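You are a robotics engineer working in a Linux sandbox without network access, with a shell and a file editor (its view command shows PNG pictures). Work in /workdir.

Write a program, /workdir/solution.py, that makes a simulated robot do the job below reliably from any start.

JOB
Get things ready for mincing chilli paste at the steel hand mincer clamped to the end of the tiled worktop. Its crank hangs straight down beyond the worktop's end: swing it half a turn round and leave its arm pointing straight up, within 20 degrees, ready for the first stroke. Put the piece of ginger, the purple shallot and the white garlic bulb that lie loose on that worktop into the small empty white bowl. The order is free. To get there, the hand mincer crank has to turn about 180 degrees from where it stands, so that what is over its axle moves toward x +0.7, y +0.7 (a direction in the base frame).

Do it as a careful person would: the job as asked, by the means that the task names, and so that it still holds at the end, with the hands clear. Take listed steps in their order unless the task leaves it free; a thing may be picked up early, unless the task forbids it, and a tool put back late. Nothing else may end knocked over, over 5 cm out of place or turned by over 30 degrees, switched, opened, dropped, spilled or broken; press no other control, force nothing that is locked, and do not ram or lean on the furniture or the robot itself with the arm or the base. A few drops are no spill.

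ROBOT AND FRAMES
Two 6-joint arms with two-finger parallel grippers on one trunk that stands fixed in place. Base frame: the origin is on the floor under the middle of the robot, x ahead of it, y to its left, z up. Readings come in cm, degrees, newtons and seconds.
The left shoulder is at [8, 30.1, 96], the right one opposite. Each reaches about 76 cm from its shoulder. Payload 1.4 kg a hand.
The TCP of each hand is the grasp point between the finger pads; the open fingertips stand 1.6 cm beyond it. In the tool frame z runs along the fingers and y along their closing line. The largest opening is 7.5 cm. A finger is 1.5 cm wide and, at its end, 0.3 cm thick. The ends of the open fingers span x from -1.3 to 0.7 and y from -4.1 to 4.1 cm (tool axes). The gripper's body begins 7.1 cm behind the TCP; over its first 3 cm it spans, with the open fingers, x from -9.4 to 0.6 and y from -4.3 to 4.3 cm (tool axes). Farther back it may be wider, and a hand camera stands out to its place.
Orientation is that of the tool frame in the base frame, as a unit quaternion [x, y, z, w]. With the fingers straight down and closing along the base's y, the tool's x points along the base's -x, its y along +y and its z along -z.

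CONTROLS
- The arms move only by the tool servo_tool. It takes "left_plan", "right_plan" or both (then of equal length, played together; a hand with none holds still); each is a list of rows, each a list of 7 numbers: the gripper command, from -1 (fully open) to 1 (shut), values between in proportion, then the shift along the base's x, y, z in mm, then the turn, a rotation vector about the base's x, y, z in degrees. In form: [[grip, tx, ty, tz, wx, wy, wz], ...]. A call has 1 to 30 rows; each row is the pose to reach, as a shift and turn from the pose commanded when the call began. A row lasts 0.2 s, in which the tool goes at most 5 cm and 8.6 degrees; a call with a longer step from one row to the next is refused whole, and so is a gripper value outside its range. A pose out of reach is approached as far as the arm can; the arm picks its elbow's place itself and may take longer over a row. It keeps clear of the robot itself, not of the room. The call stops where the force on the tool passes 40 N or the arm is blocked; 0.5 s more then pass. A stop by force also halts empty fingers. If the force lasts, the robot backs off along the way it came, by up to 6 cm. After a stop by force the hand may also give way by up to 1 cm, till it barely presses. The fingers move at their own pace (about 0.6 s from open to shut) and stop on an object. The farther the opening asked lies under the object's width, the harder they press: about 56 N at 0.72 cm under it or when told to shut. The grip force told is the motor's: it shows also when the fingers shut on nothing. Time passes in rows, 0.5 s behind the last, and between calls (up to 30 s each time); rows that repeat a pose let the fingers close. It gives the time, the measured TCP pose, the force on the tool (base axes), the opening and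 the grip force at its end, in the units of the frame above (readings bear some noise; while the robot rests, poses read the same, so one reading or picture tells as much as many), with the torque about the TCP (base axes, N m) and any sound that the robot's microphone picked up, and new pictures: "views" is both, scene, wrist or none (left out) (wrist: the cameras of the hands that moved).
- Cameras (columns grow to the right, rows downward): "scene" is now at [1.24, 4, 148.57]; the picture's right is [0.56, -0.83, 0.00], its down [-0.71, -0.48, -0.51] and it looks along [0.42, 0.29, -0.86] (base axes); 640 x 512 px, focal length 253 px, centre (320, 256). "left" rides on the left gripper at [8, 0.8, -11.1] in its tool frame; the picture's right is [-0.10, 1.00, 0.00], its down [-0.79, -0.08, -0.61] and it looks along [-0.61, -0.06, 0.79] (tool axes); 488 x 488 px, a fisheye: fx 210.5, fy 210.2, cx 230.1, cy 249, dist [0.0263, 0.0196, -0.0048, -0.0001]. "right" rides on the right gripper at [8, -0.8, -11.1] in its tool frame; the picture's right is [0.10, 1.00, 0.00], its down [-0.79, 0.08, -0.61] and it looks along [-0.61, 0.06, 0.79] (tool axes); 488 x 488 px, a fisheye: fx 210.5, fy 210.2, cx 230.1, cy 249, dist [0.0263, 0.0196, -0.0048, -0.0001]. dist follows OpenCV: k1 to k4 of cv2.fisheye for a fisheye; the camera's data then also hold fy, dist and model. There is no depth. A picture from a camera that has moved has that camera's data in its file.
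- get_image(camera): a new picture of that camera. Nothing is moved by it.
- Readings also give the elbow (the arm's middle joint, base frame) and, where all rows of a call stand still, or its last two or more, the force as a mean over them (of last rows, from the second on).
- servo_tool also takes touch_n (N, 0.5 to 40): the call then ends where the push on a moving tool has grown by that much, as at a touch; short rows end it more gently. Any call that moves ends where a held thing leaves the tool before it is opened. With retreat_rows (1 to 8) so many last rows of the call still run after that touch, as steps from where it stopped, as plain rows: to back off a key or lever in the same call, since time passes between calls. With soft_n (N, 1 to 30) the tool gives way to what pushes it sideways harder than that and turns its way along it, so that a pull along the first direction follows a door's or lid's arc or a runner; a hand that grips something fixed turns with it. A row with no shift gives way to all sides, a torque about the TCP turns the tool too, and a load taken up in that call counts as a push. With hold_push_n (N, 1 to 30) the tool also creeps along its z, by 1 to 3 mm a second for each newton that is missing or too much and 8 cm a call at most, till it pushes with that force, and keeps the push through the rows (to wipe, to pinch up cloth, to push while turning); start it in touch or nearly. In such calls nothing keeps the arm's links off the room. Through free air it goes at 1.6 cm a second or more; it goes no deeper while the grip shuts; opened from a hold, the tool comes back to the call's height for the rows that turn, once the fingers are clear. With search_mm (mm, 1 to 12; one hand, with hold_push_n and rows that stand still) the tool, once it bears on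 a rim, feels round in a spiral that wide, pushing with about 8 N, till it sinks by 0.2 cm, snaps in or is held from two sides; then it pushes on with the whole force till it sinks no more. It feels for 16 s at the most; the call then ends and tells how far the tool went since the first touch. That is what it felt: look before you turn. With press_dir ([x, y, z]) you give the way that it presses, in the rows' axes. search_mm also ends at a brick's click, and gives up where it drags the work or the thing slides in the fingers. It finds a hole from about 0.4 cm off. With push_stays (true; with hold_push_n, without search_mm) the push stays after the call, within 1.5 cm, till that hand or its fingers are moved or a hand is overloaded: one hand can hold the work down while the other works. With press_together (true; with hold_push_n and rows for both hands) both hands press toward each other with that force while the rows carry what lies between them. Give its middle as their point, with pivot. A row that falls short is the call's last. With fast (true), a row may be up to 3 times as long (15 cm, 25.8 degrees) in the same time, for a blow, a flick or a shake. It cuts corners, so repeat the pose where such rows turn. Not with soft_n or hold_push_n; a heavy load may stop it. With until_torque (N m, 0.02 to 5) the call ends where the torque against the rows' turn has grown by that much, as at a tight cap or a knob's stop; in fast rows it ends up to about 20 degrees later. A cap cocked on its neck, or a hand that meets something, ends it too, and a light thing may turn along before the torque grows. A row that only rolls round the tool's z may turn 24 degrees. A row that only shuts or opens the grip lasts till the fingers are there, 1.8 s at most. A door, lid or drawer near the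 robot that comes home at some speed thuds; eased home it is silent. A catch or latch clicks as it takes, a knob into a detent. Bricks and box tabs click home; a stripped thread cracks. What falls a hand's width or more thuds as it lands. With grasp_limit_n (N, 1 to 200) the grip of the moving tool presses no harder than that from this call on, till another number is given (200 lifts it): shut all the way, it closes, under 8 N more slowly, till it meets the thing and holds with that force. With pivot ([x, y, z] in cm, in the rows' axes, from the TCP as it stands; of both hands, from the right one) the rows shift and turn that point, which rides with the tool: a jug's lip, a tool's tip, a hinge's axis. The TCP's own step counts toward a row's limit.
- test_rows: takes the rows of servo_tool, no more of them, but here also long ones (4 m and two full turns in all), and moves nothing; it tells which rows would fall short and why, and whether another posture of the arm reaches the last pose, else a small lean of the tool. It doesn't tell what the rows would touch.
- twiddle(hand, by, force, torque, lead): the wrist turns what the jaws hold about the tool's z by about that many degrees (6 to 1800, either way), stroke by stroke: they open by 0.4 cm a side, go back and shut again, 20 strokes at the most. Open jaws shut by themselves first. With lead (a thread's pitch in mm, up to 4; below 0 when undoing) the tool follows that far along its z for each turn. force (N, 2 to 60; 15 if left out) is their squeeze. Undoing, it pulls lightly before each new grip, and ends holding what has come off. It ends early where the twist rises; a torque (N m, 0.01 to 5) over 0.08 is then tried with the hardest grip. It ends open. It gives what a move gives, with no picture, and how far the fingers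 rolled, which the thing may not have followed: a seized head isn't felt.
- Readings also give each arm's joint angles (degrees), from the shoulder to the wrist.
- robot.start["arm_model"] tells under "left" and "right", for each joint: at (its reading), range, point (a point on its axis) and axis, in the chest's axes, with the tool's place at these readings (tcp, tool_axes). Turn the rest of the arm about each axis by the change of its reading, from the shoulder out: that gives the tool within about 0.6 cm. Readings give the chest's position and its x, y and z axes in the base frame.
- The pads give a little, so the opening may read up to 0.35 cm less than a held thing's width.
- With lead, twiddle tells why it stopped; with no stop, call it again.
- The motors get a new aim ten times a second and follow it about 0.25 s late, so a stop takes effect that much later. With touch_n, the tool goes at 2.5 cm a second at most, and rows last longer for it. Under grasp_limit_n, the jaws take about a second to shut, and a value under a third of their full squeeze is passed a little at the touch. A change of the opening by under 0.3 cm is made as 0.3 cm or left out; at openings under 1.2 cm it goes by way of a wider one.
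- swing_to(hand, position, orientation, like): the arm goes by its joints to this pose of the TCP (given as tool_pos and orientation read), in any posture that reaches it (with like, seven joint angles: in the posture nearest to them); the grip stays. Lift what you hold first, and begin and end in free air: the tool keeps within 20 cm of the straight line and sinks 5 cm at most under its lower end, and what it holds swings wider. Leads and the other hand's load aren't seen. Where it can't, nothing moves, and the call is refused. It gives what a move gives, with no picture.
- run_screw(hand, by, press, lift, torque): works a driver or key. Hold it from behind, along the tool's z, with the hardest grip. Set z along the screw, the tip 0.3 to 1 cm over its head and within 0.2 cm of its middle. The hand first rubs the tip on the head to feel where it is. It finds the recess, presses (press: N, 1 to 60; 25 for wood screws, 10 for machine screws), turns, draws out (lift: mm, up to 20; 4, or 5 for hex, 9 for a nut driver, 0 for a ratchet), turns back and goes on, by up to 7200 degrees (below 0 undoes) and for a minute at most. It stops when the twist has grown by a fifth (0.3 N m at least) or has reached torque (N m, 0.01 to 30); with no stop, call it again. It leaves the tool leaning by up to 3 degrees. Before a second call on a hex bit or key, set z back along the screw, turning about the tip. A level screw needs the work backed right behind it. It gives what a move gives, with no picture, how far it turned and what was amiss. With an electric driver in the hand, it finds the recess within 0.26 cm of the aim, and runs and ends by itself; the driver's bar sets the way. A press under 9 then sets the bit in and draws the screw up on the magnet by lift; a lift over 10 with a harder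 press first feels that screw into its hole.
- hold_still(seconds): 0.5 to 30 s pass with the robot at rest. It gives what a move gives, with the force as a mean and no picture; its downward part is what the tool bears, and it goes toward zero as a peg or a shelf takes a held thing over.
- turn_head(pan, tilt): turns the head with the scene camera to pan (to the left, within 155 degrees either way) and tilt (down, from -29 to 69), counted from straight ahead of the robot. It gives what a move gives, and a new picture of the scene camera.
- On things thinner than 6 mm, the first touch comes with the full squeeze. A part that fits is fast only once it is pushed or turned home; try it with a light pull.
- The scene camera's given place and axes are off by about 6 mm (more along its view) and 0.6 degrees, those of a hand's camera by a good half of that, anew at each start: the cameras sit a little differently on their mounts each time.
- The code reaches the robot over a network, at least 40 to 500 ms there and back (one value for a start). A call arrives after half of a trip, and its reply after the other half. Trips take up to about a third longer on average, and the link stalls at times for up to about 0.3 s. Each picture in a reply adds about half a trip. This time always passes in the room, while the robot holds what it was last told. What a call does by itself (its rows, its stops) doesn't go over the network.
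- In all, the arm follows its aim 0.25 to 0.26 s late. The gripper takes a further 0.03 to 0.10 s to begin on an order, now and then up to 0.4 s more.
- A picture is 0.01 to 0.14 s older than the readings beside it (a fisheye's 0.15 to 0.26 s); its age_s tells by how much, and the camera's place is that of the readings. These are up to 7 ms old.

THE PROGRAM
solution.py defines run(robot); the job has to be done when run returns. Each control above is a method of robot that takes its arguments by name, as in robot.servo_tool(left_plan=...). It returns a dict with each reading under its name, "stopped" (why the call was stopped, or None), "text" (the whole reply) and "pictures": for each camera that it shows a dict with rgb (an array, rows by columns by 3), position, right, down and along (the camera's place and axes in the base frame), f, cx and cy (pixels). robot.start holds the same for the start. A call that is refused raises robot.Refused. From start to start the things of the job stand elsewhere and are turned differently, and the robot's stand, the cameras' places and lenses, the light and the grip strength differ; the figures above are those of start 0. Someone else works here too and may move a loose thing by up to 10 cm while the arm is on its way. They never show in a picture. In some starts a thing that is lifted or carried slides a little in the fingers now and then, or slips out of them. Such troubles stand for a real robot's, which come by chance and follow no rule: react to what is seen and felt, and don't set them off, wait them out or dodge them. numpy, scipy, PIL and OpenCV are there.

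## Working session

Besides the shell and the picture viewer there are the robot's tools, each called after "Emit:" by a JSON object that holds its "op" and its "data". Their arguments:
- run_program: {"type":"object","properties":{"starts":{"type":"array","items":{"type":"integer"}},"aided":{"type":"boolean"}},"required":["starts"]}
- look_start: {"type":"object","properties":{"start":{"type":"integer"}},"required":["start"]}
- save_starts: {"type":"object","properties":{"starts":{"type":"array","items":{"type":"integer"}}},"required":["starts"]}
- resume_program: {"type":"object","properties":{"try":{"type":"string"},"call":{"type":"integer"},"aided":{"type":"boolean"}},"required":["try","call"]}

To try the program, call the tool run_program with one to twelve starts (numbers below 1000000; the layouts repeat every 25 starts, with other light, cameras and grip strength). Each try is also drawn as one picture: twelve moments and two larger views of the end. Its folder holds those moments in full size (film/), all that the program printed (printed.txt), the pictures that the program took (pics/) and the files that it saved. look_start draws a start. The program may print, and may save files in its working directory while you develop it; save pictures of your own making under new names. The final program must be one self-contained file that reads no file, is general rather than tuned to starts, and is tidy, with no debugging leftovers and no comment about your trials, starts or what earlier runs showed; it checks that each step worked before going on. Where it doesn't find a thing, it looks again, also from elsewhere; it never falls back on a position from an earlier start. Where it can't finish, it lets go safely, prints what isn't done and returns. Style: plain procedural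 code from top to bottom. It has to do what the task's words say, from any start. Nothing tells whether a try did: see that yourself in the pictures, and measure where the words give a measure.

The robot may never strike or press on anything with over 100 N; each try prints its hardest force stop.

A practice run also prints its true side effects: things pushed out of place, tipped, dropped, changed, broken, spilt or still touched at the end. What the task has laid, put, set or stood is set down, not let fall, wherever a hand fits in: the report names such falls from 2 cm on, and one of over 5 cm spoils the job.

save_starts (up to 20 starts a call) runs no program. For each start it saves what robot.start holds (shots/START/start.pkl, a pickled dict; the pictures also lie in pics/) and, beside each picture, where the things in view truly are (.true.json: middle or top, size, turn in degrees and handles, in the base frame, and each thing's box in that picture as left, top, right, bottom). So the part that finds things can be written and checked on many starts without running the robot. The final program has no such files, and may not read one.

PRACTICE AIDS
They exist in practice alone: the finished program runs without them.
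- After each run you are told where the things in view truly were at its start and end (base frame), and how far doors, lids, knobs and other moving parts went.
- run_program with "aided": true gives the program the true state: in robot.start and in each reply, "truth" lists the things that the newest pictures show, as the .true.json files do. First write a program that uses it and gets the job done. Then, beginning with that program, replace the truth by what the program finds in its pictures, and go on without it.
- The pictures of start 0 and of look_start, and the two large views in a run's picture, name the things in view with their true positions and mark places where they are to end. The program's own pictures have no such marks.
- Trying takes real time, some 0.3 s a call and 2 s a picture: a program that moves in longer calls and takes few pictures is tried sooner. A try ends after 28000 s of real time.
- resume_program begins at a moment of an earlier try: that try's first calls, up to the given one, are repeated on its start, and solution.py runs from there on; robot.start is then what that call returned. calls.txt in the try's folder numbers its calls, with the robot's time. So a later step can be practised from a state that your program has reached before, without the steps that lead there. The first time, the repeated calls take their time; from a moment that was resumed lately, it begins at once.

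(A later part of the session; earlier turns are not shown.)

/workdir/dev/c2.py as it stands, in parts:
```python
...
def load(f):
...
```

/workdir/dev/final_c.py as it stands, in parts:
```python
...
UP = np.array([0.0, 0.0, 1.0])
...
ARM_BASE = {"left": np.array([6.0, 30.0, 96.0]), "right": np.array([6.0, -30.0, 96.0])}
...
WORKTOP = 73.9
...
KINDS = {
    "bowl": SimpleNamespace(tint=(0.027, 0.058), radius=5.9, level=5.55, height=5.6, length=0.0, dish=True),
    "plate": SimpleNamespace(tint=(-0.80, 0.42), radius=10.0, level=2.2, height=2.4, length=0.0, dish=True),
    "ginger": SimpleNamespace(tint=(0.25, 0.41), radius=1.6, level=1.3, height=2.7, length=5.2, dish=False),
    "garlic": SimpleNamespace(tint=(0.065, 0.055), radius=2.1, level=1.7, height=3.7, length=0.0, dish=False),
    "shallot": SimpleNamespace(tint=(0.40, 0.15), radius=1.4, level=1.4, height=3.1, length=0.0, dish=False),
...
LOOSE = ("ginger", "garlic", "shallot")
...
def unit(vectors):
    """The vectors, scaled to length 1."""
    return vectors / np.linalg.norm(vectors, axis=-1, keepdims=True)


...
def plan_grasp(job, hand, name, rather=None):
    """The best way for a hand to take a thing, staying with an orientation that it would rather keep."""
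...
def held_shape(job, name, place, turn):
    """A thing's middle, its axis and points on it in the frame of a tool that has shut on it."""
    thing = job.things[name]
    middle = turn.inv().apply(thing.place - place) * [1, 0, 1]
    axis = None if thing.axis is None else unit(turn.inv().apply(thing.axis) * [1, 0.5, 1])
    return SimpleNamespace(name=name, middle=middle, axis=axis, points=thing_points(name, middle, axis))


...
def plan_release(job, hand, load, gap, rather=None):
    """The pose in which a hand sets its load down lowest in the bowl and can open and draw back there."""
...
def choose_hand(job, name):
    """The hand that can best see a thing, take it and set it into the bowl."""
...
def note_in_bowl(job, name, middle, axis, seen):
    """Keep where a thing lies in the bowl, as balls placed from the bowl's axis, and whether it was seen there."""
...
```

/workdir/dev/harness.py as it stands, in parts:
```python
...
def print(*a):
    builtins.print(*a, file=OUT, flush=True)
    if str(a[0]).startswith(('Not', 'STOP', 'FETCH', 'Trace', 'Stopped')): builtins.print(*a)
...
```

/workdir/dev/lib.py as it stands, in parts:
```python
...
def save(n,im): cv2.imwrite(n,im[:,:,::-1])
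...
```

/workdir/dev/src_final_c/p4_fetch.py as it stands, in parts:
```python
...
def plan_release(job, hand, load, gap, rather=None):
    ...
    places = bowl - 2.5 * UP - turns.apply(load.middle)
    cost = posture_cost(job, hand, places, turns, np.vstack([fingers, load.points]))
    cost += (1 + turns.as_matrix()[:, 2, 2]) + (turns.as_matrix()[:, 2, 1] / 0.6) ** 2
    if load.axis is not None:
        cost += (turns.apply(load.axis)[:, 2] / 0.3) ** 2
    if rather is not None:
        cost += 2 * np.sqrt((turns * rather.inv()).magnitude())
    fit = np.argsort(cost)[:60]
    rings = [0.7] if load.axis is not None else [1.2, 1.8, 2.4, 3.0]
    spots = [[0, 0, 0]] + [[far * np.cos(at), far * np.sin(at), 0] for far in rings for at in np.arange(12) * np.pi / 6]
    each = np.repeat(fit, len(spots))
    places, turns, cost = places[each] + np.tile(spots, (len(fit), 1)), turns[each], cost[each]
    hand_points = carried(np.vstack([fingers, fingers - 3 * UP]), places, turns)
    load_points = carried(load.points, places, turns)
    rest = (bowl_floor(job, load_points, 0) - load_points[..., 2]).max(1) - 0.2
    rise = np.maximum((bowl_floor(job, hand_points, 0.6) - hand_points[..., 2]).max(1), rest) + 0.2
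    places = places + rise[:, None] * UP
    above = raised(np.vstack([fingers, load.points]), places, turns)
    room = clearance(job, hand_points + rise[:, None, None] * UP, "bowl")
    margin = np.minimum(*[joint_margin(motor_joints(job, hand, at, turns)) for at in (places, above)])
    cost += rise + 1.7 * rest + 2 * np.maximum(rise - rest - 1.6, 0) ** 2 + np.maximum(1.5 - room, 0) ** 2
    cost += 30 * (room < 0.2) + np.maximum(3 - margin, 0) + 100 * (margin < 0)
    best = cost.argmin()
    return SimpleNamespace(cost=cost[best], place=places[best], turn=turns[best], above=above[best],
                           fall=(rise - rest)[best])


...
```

Emit:
{"op": "run_program", "data": {"starts": [70012,81213,92414,13615,24816,36017,47218,58419,69620,70821,82022,93224]}}

```text
start 70012: the program ran to its end; ended at 231 s after 156 calls; force stops 0; side effects: none; picture: runs/045_start70012/film.png
truly, at the start (base frame, cm): hand mincer crank middle [69.0, 49.8, 79.6], turned to 0.0 degrees (shut 0.0, open 360.0); ginger middle [56.3, 13.6, 75.2], turned 91.0 degrees; sauce bowl middle [66.5, 1.1, 76.7], turned -123.0 degrees; shallot middle [47.3, 7.1, 75.4], turned 137.0 degrees; garlic middle [56.9, -6.6, 75.8], turned -155.0 degrees; chilli middle [63.8, 24.9, 74.5], turned 165.0 degrees; chilli middle [64.2, 30.3, 74.4], turned 6.0 degrees
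truly, at the end (base frame, cm): hand mincer crank middle [68.7, 49.5, 97.3], turned to 177.0 degrees (shut 0.0, open 360.0); ginger middle [68.2, 0.0, 76.9], turned 57.0 degrees; sauce bowl middle [66.5, 1.1, 76.7], turned -123.0 degrees; shallot middle [64.4, -0.7, 76.8], turned 23.0 degrees; garlic middle [65.3, 2.7, 77.3], turned -158.0 degrees; chilli middle [64.2, 30.3, 74.4], turned 6.0 degrees; chilli middle [63.8, 24.9, 74.5], turned 165.0 degrees
truly, parts that move: hand mincer crank turns from 0 (shut) to 360 (open) degrees: 0 at the start, 0 to 177 on the way, 177 at the end; dry goods cupboard left door turns from 0 (shut) to 105 (open) degrees: 0 at the start, 0 to 0 on the way, 0 at the end

start 81213: the program ran to its end; ended at 274 s after 158 calls; force stops 0; side effects: none; picture: runs/045_start81213/film.png
truly, at the start (base frame, cm): hand mincer crank middle [61.9, 49.8, 79.6], turned to 0.0 degrees (shut 0.0, open 360.0); ginger middle [51.8, 16.3, 75.2], turned -166.0 degrees; sauce bowl middle [63.1, -4.7, 76.7], turned 173.0 degrees; shallot middle [46.1, 8.3, 75.4], turned 34.0 degrees; garlic middle [48.1, -1.3, 75.8], turned 46.0 degrees; chilli middle [57.1, 30.3, 74.4], turned 6.0 degrees; chilli middle [56.8, 24.9, 74.5], turned 165.0 degrees; chilli middle [62.0, 34.5, 74.5], turned -109.0 degrees
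truly, at the end (base frame, cm): hand mincer crank middle [61.9, 49.8, 97.3], turned to 179.9 degrees (shut 0.0, open 360.0); ginger middle [63.9, -7.8, 76.8], turned -157.0 degrees; sauce bowl middle [63.1, -5.8, 76.7], turned 172.0 degrees; shallot middle [60.0, -5.6, 76.8], turned -44.0 degrees; garlic middle [64.6, -3.8, 77.3], turned -161.0 degrees; chilli middle [57.1, 30.3, 74.4], turned 6.0 degrees; chilli middle [56.8, 24.9, 74.5], turned 165.0 degrees; chilli middle [62.0, 34.5, 74.5], turned -109.0 degrees
truly, parts that move: hand mincer crank turns from 0 (shut) to 360 (open) degrees: 0 at the start, 0 to 179.9 on the way, 179.9 at the end

start 92414: the program ran to its end; ended at 266 s after 160 calls; force stops 0; side effects: none; picture: runs/045_start92414/film.png
truly, at the start (base frame, cm): hand mincer crank middle [69.0, 49.8, 79.6], turned to 0.0 degrees (shut 0.0, open 360.0); ginger middle [49.1, 5.5, 75.2], turned -140.0 degrees; sauce bowl middle [67.7, 0.2, 76.7], turned 123.0 degrees; shallot middle [61.6, 11.8, 75.4], turned 80.0 degrees; garlic middle [58.2, -7.4, 75.8], turned -87.0 degrees; chilli middle [63.8, 24.9, 74.5], turned 165.0 degrees; chilli middle [64.2, 30.3, 74.4], turned 6.0 degrees
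truly, at the end (base frame, cm): hand mincer crank middle [68.9, 49.7, 97.3], turned to 178.9 degrees (shut 0.0, open 360.0); ginger middle [67.5, 1.7, 76.9], turned 166.0 degrees; sauce bowl middle [67.7, 0.2, 76.7], turned 123.0 degrees; shallot middle [65.4, -2.2, 77.0], turned 113.0 degrees; garlic middle [69.2, -2.1, 77.5], turned 61.0 degrees; chilli middle [64.2, 30.3, 74.4], turned 6.0 degrees; chilli middle [63.8, 24.9, 74.5], turned 165.0 degrees
truly, parts that move: hand mincer crank turns from 0 (shut) to 360 (open) degrees: 0 at the start, 0 to 178.9 on the way, 178.9 at the end

start 13615: the program ran to its end; ended at 245 s after 156 calls; force stops 0; side effects: none; picture: runs/045_start13615/film.png
truly, at the start (base frame, cm): hand mincer crank middle [61.9, 49.8, 79.6], turned to 0.0 degrees (shut 0.0, open 360.0); ginger middle [50.7, 13.0, 75.2], turned 27.0 degrees; sauce bowl middle [58.9, -6.3, 76.7], turned 130.0 degrees; shallot middle [53.5, 5.2, 75.4], turned 31.0 degrees; garlic middle [39.6, 3.5, 75.8], turned -39.0 degrees; chilli middle [56.8, 24.9, 74.5], turned 165.0 degrees; chilli middle [57.1, 30.3, 74.4], turned 6.0 degrees; chilli middle [62.0, 34.5, 74.5], turned -109.0 degrees
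truly, at the end (base frame, cm): hand mincer crank middle [61.9, 49.8, 97.3], turned to 180.0 degrees (shut 0.0, open 360.0); ginger middle [59.7, -8.4, 76.8], turned -160.0 degrees; sauce bowl middle [58.9, -6.4, 76.7], turned 132.0 degrees; shallot middle [56.1, -6.9, 76.7], turned -22.0 degrees; garlic middle [60.3, -4.1, 77.4], turned -71.0 degrees; chilli middle [57.1, 30.3, 74.4], turned 6.0 degrees; chilli middle [56.8, 24.9, 74.5], turned 165.0 degrees; chilli middle [62.0, 34.5, 74.5], turned -109.0 degrees
truly, parts that move: hand mincer crank turns from 0 (shut) to 360 (open) degrees: 0 at the start, 0 to 180 on the way, 180 at the end

start 24816: the program ran to its end; ended at 271 s after 153 calls; force stops 0; side effects: none; picture: runs/045_start24816/film.png
truly, at the start (base frame, cm): hand mincer crank middle [61.9, 49.8, 79.6], turned to 0.0 degrees (shut 0.0, open 360.0); ginger middle [54.4, 14.4, 75.2], turned 118.0 degrees; sauce bowl middle [60.0, -6.6, 76.7], turned 140.0 degrees; shallot middle [48.5, 8.5, 75.4], turned 48.0 degrees; garlic middle [54.7, 3.4, 75.8], turned -179.0 degrees; chilli middle [56.8, 24.9, 74.5], turned 165.0 degrees; chilli middle [57.1, 30.3, 74.4], turned 6.0 degrees; chilli middle [62.0, 34.5, 74.5], turned -109.0 degrees; chilli middle [66.7, 23.7, 75.2], turned -150.0 degrees
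truly, at the end (base frame, cm): hand mincer crank middle [61.9, 49.7, 97.3], turned to 179.4 degrees (shut 0.0, open 360.0); ginger middle [61.7, -6.2, 76.7], turned 112.0 degrees; sauce bowl middle [60.0, -6.7, 76.7], turned 141.0 degrees; shallot middle [57.6, -4.8, 76.8], turned 35.0 degrees; garlic middle [59.2, -9.2, 77.3], turned -118.0 degrees; chilli middle [57.1, 30.3, 74.4], turned 6.0 degrees; chilli middle [56.8, 24.9, 74.5], turned 165.0 degrees; chilli middle [62.0, 34.5, 74.5], turned -109.0 degrees
truly, parts that move: hand mincer crank turns from 0 (shut) to 360 (open) degrees: 0 at the start, 0 to 179.4 on the way, 179.4 at the end

start 36017: the program ran to its end; ended at 269 s after 159 calls; force stops 0; side effects: none; picture: runs/045_start36017/film.png
truly, at the start (base frame, cm): hand mincer crank middle [61.9, 56.9, 79.6], turned to 0.0 degrees (shut 0.0, open 360.0); ginger middle [47.7, 20.0, 75.2], turned -13.0 degrees; sauce bowl middle [66.8, 4.1, 76.7], turned -142.0 degrees; shallot middle [39.8, 11.4, 75.4], turned -138.0 degrees; garlic middle [45.7, 6.6, 75.8], turned -27.0 degrees; chilli middle [56.8, 32.0, 74.5], turned 165.0 degrees; chilli middle [57.1, 37.3, 74.4], turned 6.0 degrees; chilli middle [62.0, 41.5, 74.5], turned -109.0 degrees
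truly, at the end (base frame, cm): hand mincer crank middle [61.9, 56.8, 97.3], turned to 179.3 degrees (shut 0.0, open 360.0); ginger middle [67.6, 3.8, 76.7], turned 101.0 degrees; sauce bowl middle [66.7, 4.1, 76.7], turned -142.0 degrees; shallot middle [65.2, 1.4, 77.0], turned -82.0 degrees; garlic middle [69.8, 4.9, 79.2], turned -133.0 degrees; chilli middle [57.1, 37.3, 74.4], turned 6.0 degrees; chilli middle [56.8, 32.0, 74.5], turned 165.0 degrees; chilli middle [62.0, 41.5, 74.5], turned -109.0 degrees; chilli middle [66.7, 30.7, 75.2], turned -150.0 degrees
truly, parts that move: hand mincer crank turns from 0 (shut) to 360 (open) degrees: 0 at the start, 0 to 179.3 on the way, 179.3 at the end

start 47218: the program ran to its end; ended at 247 s after 151 calls; force stops 0; side effects: none; picture: runs/045_start47218/film.png
truly, at the start (base frame, cm): hand mincer crank middle [58.4, 53.3, 79.6], turned to 0.0 degrees (shut 0.0, open 360.0); ginger middle [44.3, 19.2, 75.2], turned -47.0 degrees; sauce bowl middle [58.3, 6.0, 76.7], turned -63.0 degrees; shallot middle [41.5, 14.5, 75.4], turned 114.0 degrees; garlic middle [47.2, -0.8, 75.8], turned 142.0 degrees; chilli middle [53.6, 33.8, 74.4], turned 6.0 degrees; chilli middle [53.2, 28.5, 74.5], turned 165.0 degrees; chilli middle [58.5, 38.0, 74.5], turned -109.0 degrees; chilli middle [63.1, 27.2, 75.2], turned -150.0 degrees
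truly, at the end (base frame, cm): hand mincer crank middle [58.3, 53.2, 97.3], turned to 178.9 degrees (shut 0.0, open 360.0); ginger middle [59.5, 6.2, 76.7], turned -79.0 degrees; sauce bowl middle [58.3, 6.0, 76.7], turned -63.0 degrees; shallot middle [58.0, 2.3, 77.9], turned -167.0 degrees; garlic middle [55.7, 6.4, 77.4], turned -94.0 degrees; chilli middle [53.6, 33.8, 74.4], turned 6.0 degrees; chilli middle [53.2, 28.5, 74.5], turned 165.0 degrees; chilli middle [58.5, 38.0, 74.5], turned -109.0 degrees; chilli middle [63.1, 27.2, 75.2], turned -150.0 degrees; chilli middle [65.6, 26.3, 75.3], turned 40.0 degrees; plastic dish middle [65.8, 24.7, 75.0], turned -135.0 degrees; chilli middle [66.4, 23.7, 75.3], turned -131.0 degrees
truly, parts that move: hand mincer crank turns from 0 (shut) to 360 (open) degrees: 0 at the start, 0 to 178.9 on the way, 178.9 at the end

start 58419: the program ran to its end; ended at 234 s after 151 calls; force stops 0; side effects: none; picture: runs/045_start58419/film.png
truly, at the start (base frame, cm): hand mincer crank middle [61.9, 56.9, 79.6], turned to 0.0 degrees (shut 0.0, open 360.0); ginger middle [52.9, 22.3, 75.2], turned 126.0 degrees; sauce bowl middle [59.6, 5.3, 76.7], turned -135.0 degrees; shallot middle [48.9, 16.8, 75.4], turned 130.0 degrees; garlic middle [42.9, 8.6, 75.8], turned -133.0 degrees; chilli middle [56.8, 32.0, 74.5], turned 165.0 degrees; chilli middle [57.1, 37.3, 74.4], turned 6.0 degrees
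truly, at the end (base frame, cm): hand mincer crank middle [61.9, 56.8, 97.3], turned to 179.8 degrees (shut 0.0, open 360.0); ginger middle [60.7, 5.4, 76.7], turned 98.0 degrees; sauce bowl middle [59.5, 5.3, 76.7], turned -134.0 degrees; shallot middle [58.0, 8.4, 77.7], turned 46.0 degrees; garlic middle [56.7, 5.1, 77.3], turned -61.0 degrees; chilli middle [57.1, 37.3, 74.4], turned 6.0 degrees; chilli middle [56.8, 32.0, 74.5], turned 165.0 degrees; chilli middle [62.0, 41.5, 74.5], turned -109.0 degrees; chilli middle [66.7, 30.7, 75.2], turned -150.0 degrees
truly, parts that move: hand mincer crank turns from 0 (shut) to 360 (open) degrees: 0 at the start, 0 to 179.8 on the way, 179.8 at the end

start 69620: the program ran to its end; ended at 241 s after 156 calls; force stops 0; side effects: none; picture: runs/045_start69620/film.png
truly, at the start (base frame, cm): hand mincer crank middle [61.9, 49.8, 79.6], turned to 0.0 degrees (shut 0.0, open 360.0); ginger middle [48.2, 13.4, 75.2], turned 156.0 degrees; sauce bowl middle [58.7, 4.9, 76.7], turned -135.0 degrees; shallot middle [39.7, 3.7, 75.4], turned -134.0 degrees; garlic middle [54.6, -4.9, 75.8], turned -53.0 degrees; chilli middle [56.8, 24.9, 74.5], turned 165.0 degrees; chilli middle [57.1, 30.3, 74.4], turned 6.0 degrees; chilli middle [62.0, 34.5, 74.5], turned -109.0 degrees
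truly, at the end (base frame, cm): hand mincer crank middle [61.8, 49.6, 97.3], turned to 178.3 degrees (shut 0.0, open 360.0); ginger middle [58.8, 3.8, 76.7], turned -171.0 degrees; sauce bowl middle [58.7, 4.9, 76.7], turned -135.0 degrees; shallot middle [56.0, 6.7, 76.9], turned -139.0 degrees; garlic middle [59.3, 7.6, 77.4], turned -2.0 degrees; chilli middle [57.1, 30.3, 74.4], turned 6.0 degrees; chilli middle [56.8, 24.9, 74.5], turned 165.0 degrees; chilli middle [62.0, 34.5, 74.5], turned -109.0 degrees; chilli middle [66.7, 23.7, 75.2], turned -150.0 degrees
truly, parts that move: hand mincer crank turns from 0 (shut) to 360 (open) degrees: 0 at the start, 0 to 178.3 on the way, 178.3 at the end

start 70821: the program ran to its end; ended at 261 s after 155 calls; force stops 0; side effects: none; picture: runs/045_start70821/film.png
truly, at the start (base frame, cm): hand mincer crank middle [58.4, 53.3, 79.6], turned to 0.0 degrees (shut 0.0, open 360.0); ginger middle [43.8, 15.6, 75.2], turned -143.0 degrees; sauce bowl middle [58.9, 2.6, 76.7], turned 30.0 degrees; shallot middle [51.8, 14.1, 75.4], turned 124.0 degrees; garlic middle [48.4, 7.3, 75.8], turned 136.0 degrees; chilli middle [53.6, 33.8, 74.4], turned 6.0 degrees; chilli middle [53.2, 28.5, 74.5], turned 165.0 degrees; chilli middle [58.5, 38.0, 74.5], turned -109.0 degrees; chilli middle [63.1, 27.2, 75.2], turned -150.0 degrees; chilli middle [65.6, 26.3, 75.3], turned 40.0 degrees; plastic dish middle [65.8, 24.7, 75.0], turned -135.0 degrees; chilli middle [66.4, 23.7, 75.3], turned -131.0 degrees
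truly, at the end (base frame, cm): hand mincer crank middle [58.1, 53.0, 97.3], turned to 177.3 degrees (shut 0.0, open 360.0); ginger middle [59.6, 1.5, 76.7], turned -132.0 degrees; sauce bowl middle [58.9, 2.6, 76.7], turned 30.0 degrees; shallot middle [59.6, 5.6, 76.8], turned 68.0 degrees; garlic middle [56.6, 3.9, 77.4], turned 86.0 degrees; chilli middle [53.6, 33.8, 74.4], turned 6.0 degrees; chilli middle [53.2, 28.5, 74.5], turned 165.0 degrees; chilli middle [58.5, 38.0, 74.5], turned -109.0 degrees; chilli middle [65.6, 26.3, 75.3], turned 40.0 degrees; plastic dish middle [65.8, 24.7, 75.0], turned -135.0 degrees; chilli middle [66.4, 23.7, 75.3], turned -131.0 degrees
truly, parts that move: hand mincer crank turns from 0 (shut) to 360 (open) degrees: 0 at the start, 0 to 177.3 on the way, 177.3 at the end

start 82022: the program ran to its end; ended at 247 s after 166 calls; force stops 0; side effects: none; picture: runs/045_start82022/film.png
truly, at the start (base frame, cm): hand mincer crank middle [61.9, 49.8, 79.6], turned to 0.0 degrees (shut 0.0, open 360.0); ginger middle [50.8, 14.6, 75.2], turned 73.0 degrees; sauce bowl middle [63.1, -1.1, 76.7], turned -22.0 degrees; shallot middle [50.6, -4.5, 75.4], turned -7.0 degrees; garlic middle [42.8, 6.3, 75.8], turned 177.0 degrees; chilli middle [56.8, 24.9, 74.5], turned 165.0 degrees; chilli middle [57.1, 30.3, 74.4], turned 6.0 degrees; chilli middle [62.0, 34.5, 74.5], turned -109.0 degrees; chilli middle [66.7, 23.7, 75.2], turned -150.0 degrees
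truly, at the end (base frame, cm): hand mincer crank middle [62.1, 50.0, 97.3], turned to 181.7 degrees (shut 0.0, open 360.0); ginger middle [64.4, -2.5, 76.7], turned 38.0 degrees; sauce bowl middle [63.1, -1.1, 76.7], turned -22.0 degrees; shallot middle [60.6, -2.0, 76.6], turned 105.0 degrees; garlic middle [63.4, 1.2, 77.3], turned -35.0 degrees; chilli middle [57.1, 30.3, 74.4], turned 6.0 degrees; chilli middle [56.8, 24.9, 74.5], turned 165.0 degrees; chilli middle [62.0, 34.5, 74.5], turned -109.0 degrees
truly, parts that move: hand mincer crank turns from 0 (shut) to 360 (open) degrees: 0 at the start, 0 to 181.8 on the way, 181.7 at the end

start 93224: the program ran to its end; ended at 238 s after 152 calls; force stops 0; side effects: none; picture: runs/045_start93224/film.png
truly, at the start (base frame, cm): hand mincer crank middle [61.9, 49.8, 79.6], turned to 0.0 degrees (shut 0.0, open 360.0); ginger middle [52.5, 12.4, 75.2], turned 45.0 degrees; sauce bowl middle [59.3, 0.9, 76.7], turned -136.0 degrees; shallot middle [41.8, 4.0, 75.4], turned -58.0 degrees; garlic middle [47.7, -2.3, 75.8], turned -64.0 degrees; chilli middle [56.8, 24.9, 74.5], turned 165.0 degrees; chilli middle [57.1, 30.3, 74.4], turned 6.0 degrees; chilli middle [62.0, 34.5, 74.5], turned -109.0 degrees
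truly, at the end (base frame, cm): hand mincer crank middle [61.8, 49.7, 97.3], turned to 178.7 degrees (shut 0.0, open 360.0); ginger middle [60.7, 0.2, 76.9], turned 64.0 degrees; sauce bowl middle [59.2, 0.9, 76.7], turned -136.0 degrees; shallot middle [57.0, -1.1, 76.8], turned -179.0 degrees; garlic middle [58.0, 2.9, 77.4], turned 168.0 degrees; chilli middle [57.1, 30.3, 74.4], turned 6.0 degrees; chilli middle [56.8, 24.9, 74.5], turned 165.0 degrees; chilli middle [62.0, 34.5, 74.5], turned -109.0 degrees
truly, parts that move: hand mincer crank turns from 0 (shut) to 360 (open) degrees: 0 at the start, 0 to 178.7 on the way, 178.7 at the end; dry goods cupboard left door turns from 0 (shut) to 105 (open) degrees: 0 at the start, 0 to 0 on the way, 0 at the end
```

```bash
cd /workdir; ls runs/045_start36017/pics | grep png | tr '\n' ' '; ls runs/045_start36017/film; cat runs/045_start36017/printed.txt; python3 -c "
import json;t=json.load(open('shots/3017/pics/000_scene.true.json'));print([x for x in (t if isinstance(t,list) else t.get('things',t)) if 'bowl' in str(x)[:80] or 'garlic' in str(x)[:80]])"
```

```text
000_left.png 000_right.png 000_scene.png 003_scene.png 008_right.png 012_right.png 015_right.png 023_left.png 027_left.png 031_left.png 035_left.png 040_left.png 048_left.png 056_left.png 070_left.png 074_left.png 079_left.png 087_left.png 094_left.png 106_left.png 110_left.png 114_left.png 120_left.png 126_left.png 138_left.png 140_scene.png 142_scene.png 147_left.png 151_left.png 154_left.png 190_scene.png 00_0s.png
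01_19s.png
02_42s.png
03_59s.png
04_78s.png
05_100s.png
06_118s.png
07_147s.png
08_173s.png
09_195s.png
10_247s.png
11_269s.png
[{'name': 'sauce bowl', 'centre': [66.8, 4.1, 76.7], 'size': [12.0, 11.4, 5.6], 'yaw': -142.0, 'tilt': 0, 'foot_top_z': [73.9, 79.5], 'box': [369, 212, 391, 230]}, {'name': 'garlic', 'centre': [45.7, 6.6, 75.8], 'size': [4.3, 4.3, 3.7], 'yaw': -27.0, 'tilt': 0, 'foot_top_z': [73.9, 77.6]}]
```

```bash
cd /workdir; python3 - <<'EOF'
from PIL import Image
d='runs/045_start36017/pics/'
fs=['056','070','087','106','126','138']
W=Image.new('RGB',(500*3,500*2))
for i,f in enumerate(fs): W.paste(Image.open(d+f+'_left.png').convert('RGB').crop((90,40,390,340)).resize((500,500),Image.LANCZOS),(500*(i%3),500*(i//3)))
W.save('pics/stack1.png')
EOF
```

```text
(no output)
```

View /workdir/pics/stack1.png

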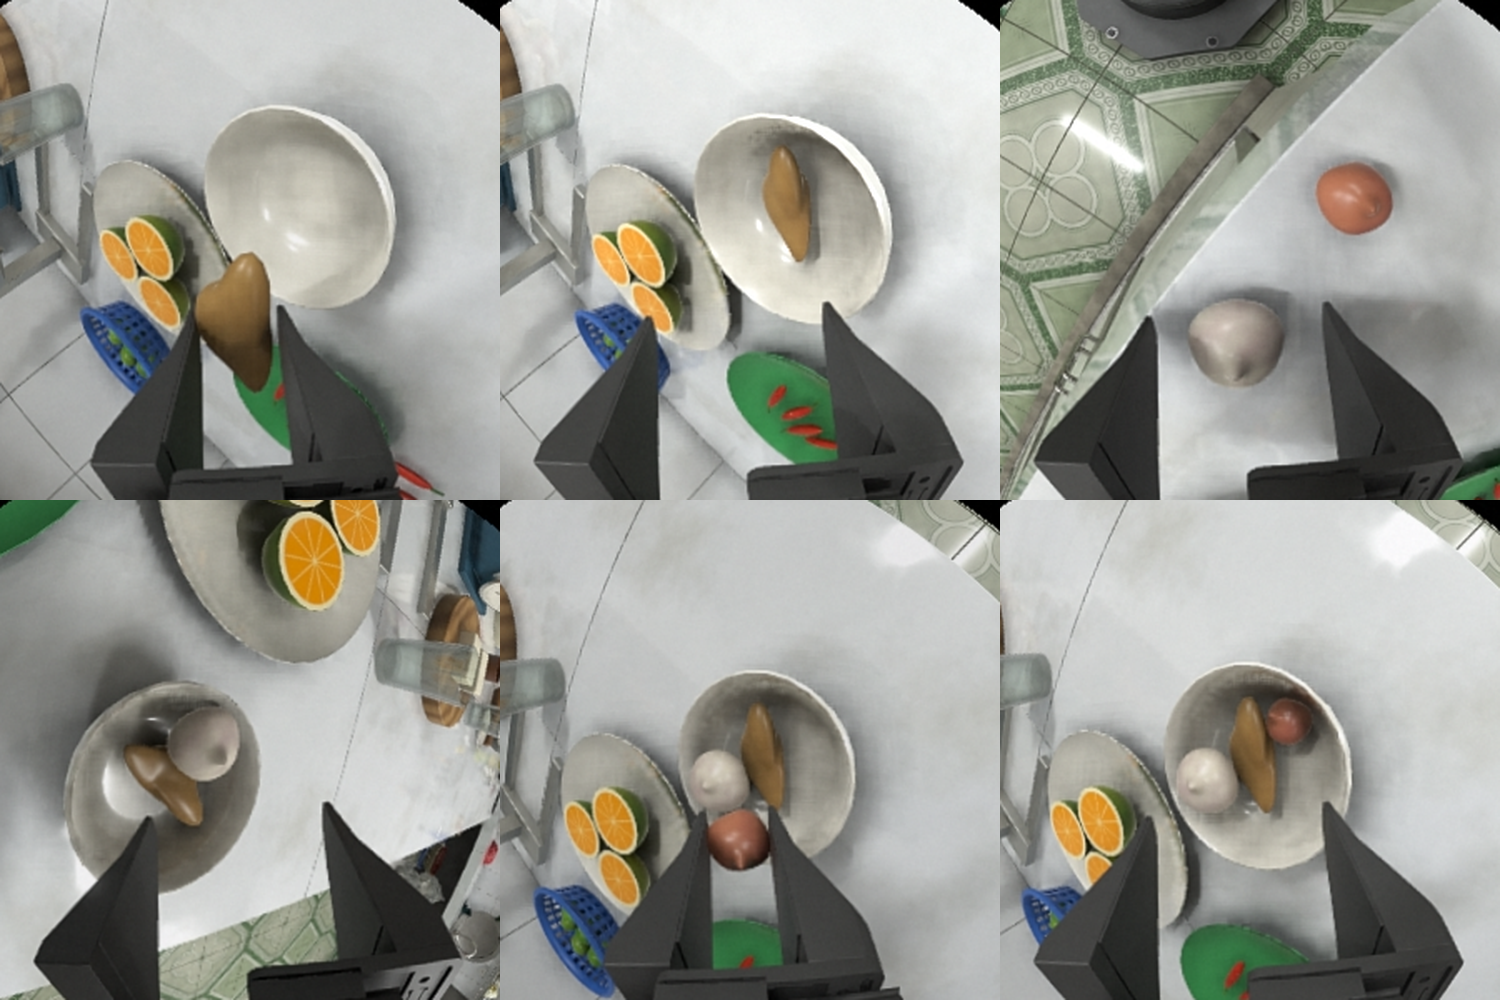

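```bash
cd /workdir; cat > dev/p1.py <<'EOF'
import sys,glob,json,os
SRC=os.environ.get('SRC','/workdir/src')
src=''.join(open(SRC+'/%s.py'%n).read() for n in('p1_arm','p2_sight','p3_look','p4_fetch'))
exec(''.join(l for l in src.splitlines(True) if not l.rstrip().endswith('#DBG')))
np.set_printoptions(suppress=True,linewidth=200,precision=1)
def mk(layout):
    import pickle
    T={}
    for f in glob.glob('/workdir/shots/%d/pics/*.true.json'%(3000+layout))+glob.glob('/workdir/shots/%d/pics/*.true.json'%(3025+layout))+glob.glob('/workdir/shots/%d/pics/*.true.json'%(3050+layout)):
        t=json.load(open(f));t=t if isinstance(t,list) else t['things']
        for x in t: T[x['name']]=x
    job=SimpleNamespace(things={},in_bowl={},clutter=None,arms={h:SimpleNamespace(offsets=np.zeros(6),failed={n:[] for n in LOOSE},has_seen={'bowl',*LOOSE}) for h in ARM_BASE})
    for n,tn in (('bowl','sauce bowl'),('ginger',)*2,('garlic',)*2,('shallot',)*2):
        y=np.radians(T[tn]['yaw'])
        job.things[n]=SimpleNamespace(place=np.r_[T[tn]['centre'][:2],WORKTOP+KINDS[n].level],axis=np.array([np.cos(y),np.sin(y),0]) if n=='ginger' else None)
    return job
if __name__=='__main__':
    job=mk(17);B=job.things['bowl'].place*[1,1,0]
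    a=np.radians(101);note_in_bowl(job,'ginger',B+[0.9,-0.3,76.7],np.array([np.cos(a),np.sin(a),0]),True)
    for hand in job.arms:
        g=plan_grasp(job,hand,'garlic');load=held_shape(job,'garlic',g.place,g.turn)
        r=plan_release(job,hand,load,4.0)
        print(hand,round(g.cost,1),round(r.cost,1),'at',r.place+r.turn.apply(load.middle)-B,'fall',round(r.fall,1),'z',r.turn.apply(UP),load.middle)
EOF
python3 dev/p1.py
```

```text
left 0.0 7.4 at [-1.6 -0.9 79.9] fall 1.8 z [ 0.7 -0.3 -0.7] [-0.3  0.   0.7]
right 0.5 9.8 at [-0.6  1.  80.7] fall 1.4 z [ 0.7  0.4 -0.7] [-0.4 -0.   0.7]
```

```bash
cd /workdir; cat > dev/p2.py <<'EOF'
exec(open('/workdir/dev/p1.py').read().split("if __name__")[0])
from multiprocessing import Pool
def one(layout):
    job=mk(layout);B=job.things['bowl'].place*[1,1,0];out='%2d B(%.0f,%.0f)'%(layout,*B[:2])
    for name in LOOSE:
        hand=choose_hand(job,name)
        g=plan_grasp(job,hand,name);load=held_shape(job,name,g.place,g.turn)
        r=plan_release(job,hand,load,2*KINDS[name].radius-0.2)
        m=r.place+r.turn.apply(load.middle)-r.fall*UP;ax=None if load.axis is None else r.turn.apply(load.axis)
        if name=='ginger': gm,ga=m,unit(ax*[1,1,0]);d=np.cross(ga,m-B)[2]
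        else: d=np.cross(ga,m-gm)[2]
        out+=' | %s%s c%.1f lean%.0f side%+.1f z%.1f f%.1f'%(name[:2],hand[0],r.cost,np.degrees(np.arccos(-r.turn.apply(UP)[2])),d,m[2],r.fall)
        note_in_bowl(job,name,m,ax,True)
    return out
if __name__=='__main__':
    with Pool(2) as P: print('\n'.join(P.map(one,range(25))))
EOF
time python3 dev/p2.py
```

```text
 0 B(57,5) | gil c0.1 lean21 side+0.6 z76.5 f0.6 | gar c4.3 lean42 side-3.0 z77.6 f1.9 | shl c1.9 lean42 side+2.1 z76.9 f1.8
 1 B(61,1) | gil c2.2 lean35 side+0.7 z76.7 f1.5 | gal c4.5 lean42 side-3.0 z77.5 f2.0 | shl c3.7 lean42 side+2.3 z77.4 f1.6
 2 B(60,-4) | gir c-1.1 lean35 side-0.7 z76.4 f0.2 | gar c3.5 lean35 side+2.4 z77.7 f1.2 | shr c3.1 lean35 side+2.4 z76.9 f2.2
 3 B(63,3) | gil c2.2 lean35 side+0.7 z76.7 f1.5 | gal c4.4 lean42 side-3.0 z77.4 f2.2 | shl c4.2 lean49 side+2.3 z77.2 f2.0
 4 B(57,-4) | gil c2.4 lean28 side+0.7 z76.8 f1.4 | gar c4.1 lean35 side-2.5 z78.2 f0.6 | shl c3.1 lean42 side+2.1 z77.4 f1.1
 5 B(51,8) | gil c-0.6 lean7 side-0.6 z76.4 f0.7 | gar c3.9 lean28 side+2.6 z77.3 f2.0 | shl c1.7 lean21 side-2.1 z77.0 f1.5
 6 B(65,-2) | gil c4.7 lean42 side-0.2 z77.2 f2.1 | gar c6.7 lean42 side+3.1 z78.5 f1.4 | shr c3.5 lean49 side-2.7 z76.8 f2.2
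 7 B(58,-10) | gil c4.2 lean42 side-0.7 z76.9 f2.0 | gar c3.3 lean21 side+3.1 z77.2 f2.0 | shr c2.8 lean42 side-2.1 z77.3 f1.6
 8 B(61,4) | gir c1.5 lean42 side-0.6 z76.6 f1.2 | gal c3.6 lean28 side+3.0 z77.3 f1.9 | shl c3.7 lean35 side+0.5 z78.2 f0.2
 9 B(61,-1) | gil c2.3 lean35 side-0.7 z76.7 f1.5 | gar c4.6 lean42 side+3.0 z77.6 f2.0 | shr c3.7 lean42 side-2.3 z77.2 f1.8
10 B(67,-1) | gil c5.9 lean49 side-0.6 z76.9 f2.5 | gar c7.8 lean49 side+1.9 z78.6 f1.8 | shl c7.9 lean49 side+1.9 z78.3 f1.5
11 B(65,3) | gil c3.5 lean42 side+0.6 z76.7 f2.0 | gal c6.3 lean42 side-1.0 z78.3 f1.6 | shl c5.0 lean42 side-2.1 z77.7 f1.4
12 B(66,1) | gil c6.3 lean42 side+0.3 z77.7 f2.0 | gar c8.4 lean49 side-3.0 z79.0 f1.2 | shr c7.2 lean49 side+2.5 z77.7 f2.4
13 B(63,-5) | gil c4.8 lean42 side-0.1 z77.2 f2.1 | gar c6.0 lean42 side+3.1 z78.2 f1.9 | shr c2.1 lean42 side-2.7 z76.8 f1.7
14 B(68,0) | gil c7.1 lean49 side-0.6 z77.0 f2.6 | gar c9.4 lean49 side+1.9 z79.3 f1.3 | shl c7.5 lean56 side+0.5 z78.6 f1.0
15 B(59,-6) | gil c2.5 lean35 side+0.7 z76.5 f2.1 | gar c3.5 lean28 side-3.0 z77.4 f1.8 | shr c2.5 lean21 side+2.3 z77.2 f1.3
16 B(60,-7) | gil c2.8 lean42 side-0.7 z76.6 f2.0 | gar c3.5 lean35 side+2.8 z77.7 f1.3 | shr c2.4 lean35 side+1.9 z77.2 f1.5
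17 B(67,4) | gil c4.6 lean42 side-0.6 z77.2 f1.7 | gal c8.2 lean49 side+2.5 z78.5 f1.5 | shl c7.2 lean42 side-1.2 z78.5 f1.6
18 B(58,6) | gil c-1.0 lean35 side+0.0 z76.4 f0.2 | gal c4.4 lean21 side-2.2 z78.1 f1.1 | shl c1.8 lean28 side+2.4 z76.9 f1.5
19 B(60,5) | gil c0.0 lean28 side-0.4 z76.4 f0.5 | gal c4.2 lean42 side+2.8 z77.5 f2.1 | shl c1.8 lean42 side-2.4 z77.0 f1.5
20 B(59,5) | gil c-0.9 lean28 side-0.6 z76.4 f0.2 | gar c3.8 lean42 side+2.8 z77.3 f2.0 | shl c2.1 lean42 side-2.4 z77.0 f1.7
21 B(59,3) | gir c-0.5 lean42 side+0.5 z76.4 f0.4 | gal c4.2 lean35 side-2.8 z77.6 f1.9 | shl c1.8 lean42 side+2.5 z76.9 f1.7
22 B(63,-1) | gil c4.2 lean42 side-0.7 z76.8 f2.1 | gar c5.4 lean42 side+3.0 z78.0 f1.8 | shr c4.4 lean49 side-2.2 z77.6 f1.3
23 B(66,-6) | gir c2.0 lean49 side+0.5 z76.4 f1.1 | gar c5.4 lean42 side-2.8 z77.9 f1.6 | shr c4.0 lean42 side+2.4 z77.0 f2.0
24 B(59,1) | gil c1.1 lean28 side+0.7 z76.4 f1.7 | gar c4.2 lean42 side-2.3 z77.8 f1.6 | shl c2.4 lean42 side+2.2 z76.9 f1.9
real	0m50.491s
user	1m26.463s
sys	0m6.558s
```

```bash
cd /workdir; rm -rf /tmp/s2; cp -r src /tmp/s2; python3 - <<'EOF'
p='/tmp/s2/p4_fetch.py';s=open(p).read()
s=s.replace("rings = [0.7] if load.axis is not None else [1.2, 1.8, 2.4, 3.0]","rings = [0.8, 1.6] if load.axis is not None else [1.2, 1.8, 2.4, 3.0]")
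s=s.replace('''    cost += 30 * (room < 0.2) + np.maximum(3 - margin, 0) + 100 * (margin < 0)
''','''    cost += 30 * (room < 0.2) + np.maximum(3 - margin, 0) + 100 * (margin < 0)
    if load.axis is not None:
        cost -= 1.2 * np.abs(np.cross(turns.apply(load.axis), places + turns.apply(load.middle) - bowl)[:, 2])
''').replace("np.cross(turns.apply(load.axis), places","np.cross(turns.apply(load.axis), places")
open(p,'w').write(s)
EOF
SRC=/tmp/s2 python3 dev/p2.py
```

```text
 0 B(57,5) | gil c-0.7 lean21 side-1.6 z76.8 f1.0 | gal c1.6 lean28 side+3.4 z76.8 f1.8 | shl c4.1 lean21 side+1.8 z78.0 f0.9
 1 B(61,1) | gil c0.6 lean35 side+1.5 z76.8 f1.4 | gal c3.1 lean42 side-2.7 z77.1 f2.0 | shl c3.5 lean42 side-2.3 z77.4 f1.9
 2 B(60,-4) | gir c-1.9 lean42 side-0.8 z76.4 f0.3 | gar c3.8 lean35 side+2.5 z77.8 f1.1 | shr c3.7 lean35 side+1.3 z78.0 f0.8
 3 B(63,3) | gil c1.1 lean35 side-1.6 z76.9 f1.8 | gal c3.4 lean42 side+3.4 z76.7 f2.4 | shl c4.8 lean42 side+1.4 z78.2 f1.2
 4 B(57,-4) | gil c1.6 lean28 side+0.8 z76.8 f1.4 | gar c4.0 lean35 side-2.6 z78.1 f0.6 | shl c3.7 lean42 side+2.0 z77.7 f0.7
 5 B(51,8) | gil c-1.4 lean7 side-0.7 z76.4 f0.7 | gar c3.5 lean35 side+2.5 z77.6 f1.4 | shr c2.1 lean42 side-2.2 z77.0 f1.4
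 6 B(65,-2) | gil c3.4 lean49 side-1.6 z77.5 f1.7 | gar c5.6 lean42 side+3.3 z76.7 f2.6 | shr c4.8 lean42 side+2.4 z77.3 f1.9
 7 B(58,-10) | gil c2.6 lean42 side+1.5 z76.7 f1.9 | gar c0.8 lean21 side-3.3 z76.7 f1.1 | shr c2.8 lean28 side-1.8 z77.5 f1.2
 8 B(61,4) | gir c0.1 lean42 side+1.6 z76.9 f1.0 | gal c2.1 lean35 side-3.3 z76.7 f2.0 | shl c4.4 lean42 side-2.1 z77.9 f1.5
 9 B(61,-1) | gil c1.0 lean35 side+1.6 z76.7 f2.0 | gar c3.3 lean42 side-2.8 z77.8 f0.8 | shr c4.3 lean42 side-2.0 z77.6 f1.9
10 B(67,-1) | gil c4.3 lean49 side+1.4 z77.9 f1.5 | gar c7.2 lean49 side-3.9 z78.2 f1.9 | shl c8.4 lean49 side-2.3 z78.5 f2.0
11 B(65,3) | gil c1.1 lean42 side+1.5 z76.9 f1.6 | gal c5.7 lean42 side-2.8 z77.9 f1.4 | shl c5.5 lean42 side-2.0 z77.5 f2.1
12 B(66,1) | gil c5.3 lean49 side+1.6 z77.6 f2.0 | gar c7.1 lean49 side-4.0 z77.2 f2.6 | shl c6.7 lean49 side-1.7 z77.7 f2.2
13 B(63,-5) | gil c3.4 lean49 side+1.6 z77.5 f1.7 | gar c3.3 lean42 side-3.4 z76.7 f2.4 | shr c4.5 lean42 side-3.5 z78.1 f1.1
14 B(68,0) | gil c5.2 lean49 side+1.4 z77.7 f2.2 | gar c8.2 lean49 side-2.5 z78.7 f1.6 | shl c7.4 lean49 side-1.7 z78.4 f1.6
15 B(59,-6) | gil c1.0 lean42 side+1.5 z76.8 f1.5 | gar c1.7 lean28 side-3.3 z76.8 f1.8 | shr c1.5 lean42 side-1.8 z76.9 f1.3
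16 B(60,-7) | gil c0.5 lean42 side+1.6 z76.7 f1.7 | gar c1.2 lean35 side-3.4 z76.8 f1.4 | shr c3.7 lean42 side-1.6 z78.1 f0.3
17 B(67,4) | gil c3.2 lean42 side+1.5 z76.9 f2.3 | gal c6.7 lean49 side-2.4 z78.1 f2.0 | shl c6.3 lean42 side-2.4 z77.7 f1.9
18 B(58,6) | gil c-1.9 lean42 side-0.8 z76.4 f0.3 | gal c3.4 lean28 side+2.6 z77.9 f0.6 | shl c3.6 lean35 side-1.6 z77.8 f1.1
19 B(60,5) | gil c-1.1 lean28 side-1.6 z76.8 f0.5 | gal c3.1 lean35 side+3.2 z76.7 f2.4 | shl c3.7 lean28 side+2.7 z77.4 f1.9
20 B(59,5) | gil c-1.7 lean28 side+0.8 z76.4 f0.2 | gar c3.8 lean42 side-3.1 z77.3 f2.0 | shl c2.5 lean42 side+2.2 z77.2 f1.5
21 B(59,3) | gir c-1.0 lean42 side+0.5 z76.5 f0.2 | gal c4.3 lean35 side-2.9 z77.6 f1.9 | shl c1.8 lean42 side+2.4 z76.9 f1.7
22 B(63,-1) | gil c1.7 lean42 side+1.5 z76.9 f1.7 | gar c3.7 lean42 side-3.3 z77.6 f1.6 | shr c5.3 lean49 side-0.7 z78.0 f1.1
23 B(66,-6) | gir c0.5 lean49 side-1.6 z76.9 f1.5 | gar c6.2 lean42 side+3.0 z77.8 f2.1 | shr c5.1 lean49 side+2.5 z76.3 f2.6
24 B(59,1) | gil c-0.0 lean28 side+1.5 z77.2 f0.2 | gar c2.5 lean35 side-3.3 z76.7 f2.0 | shl c4.1 lean42 side-2.1 z77.7 f1.6
```

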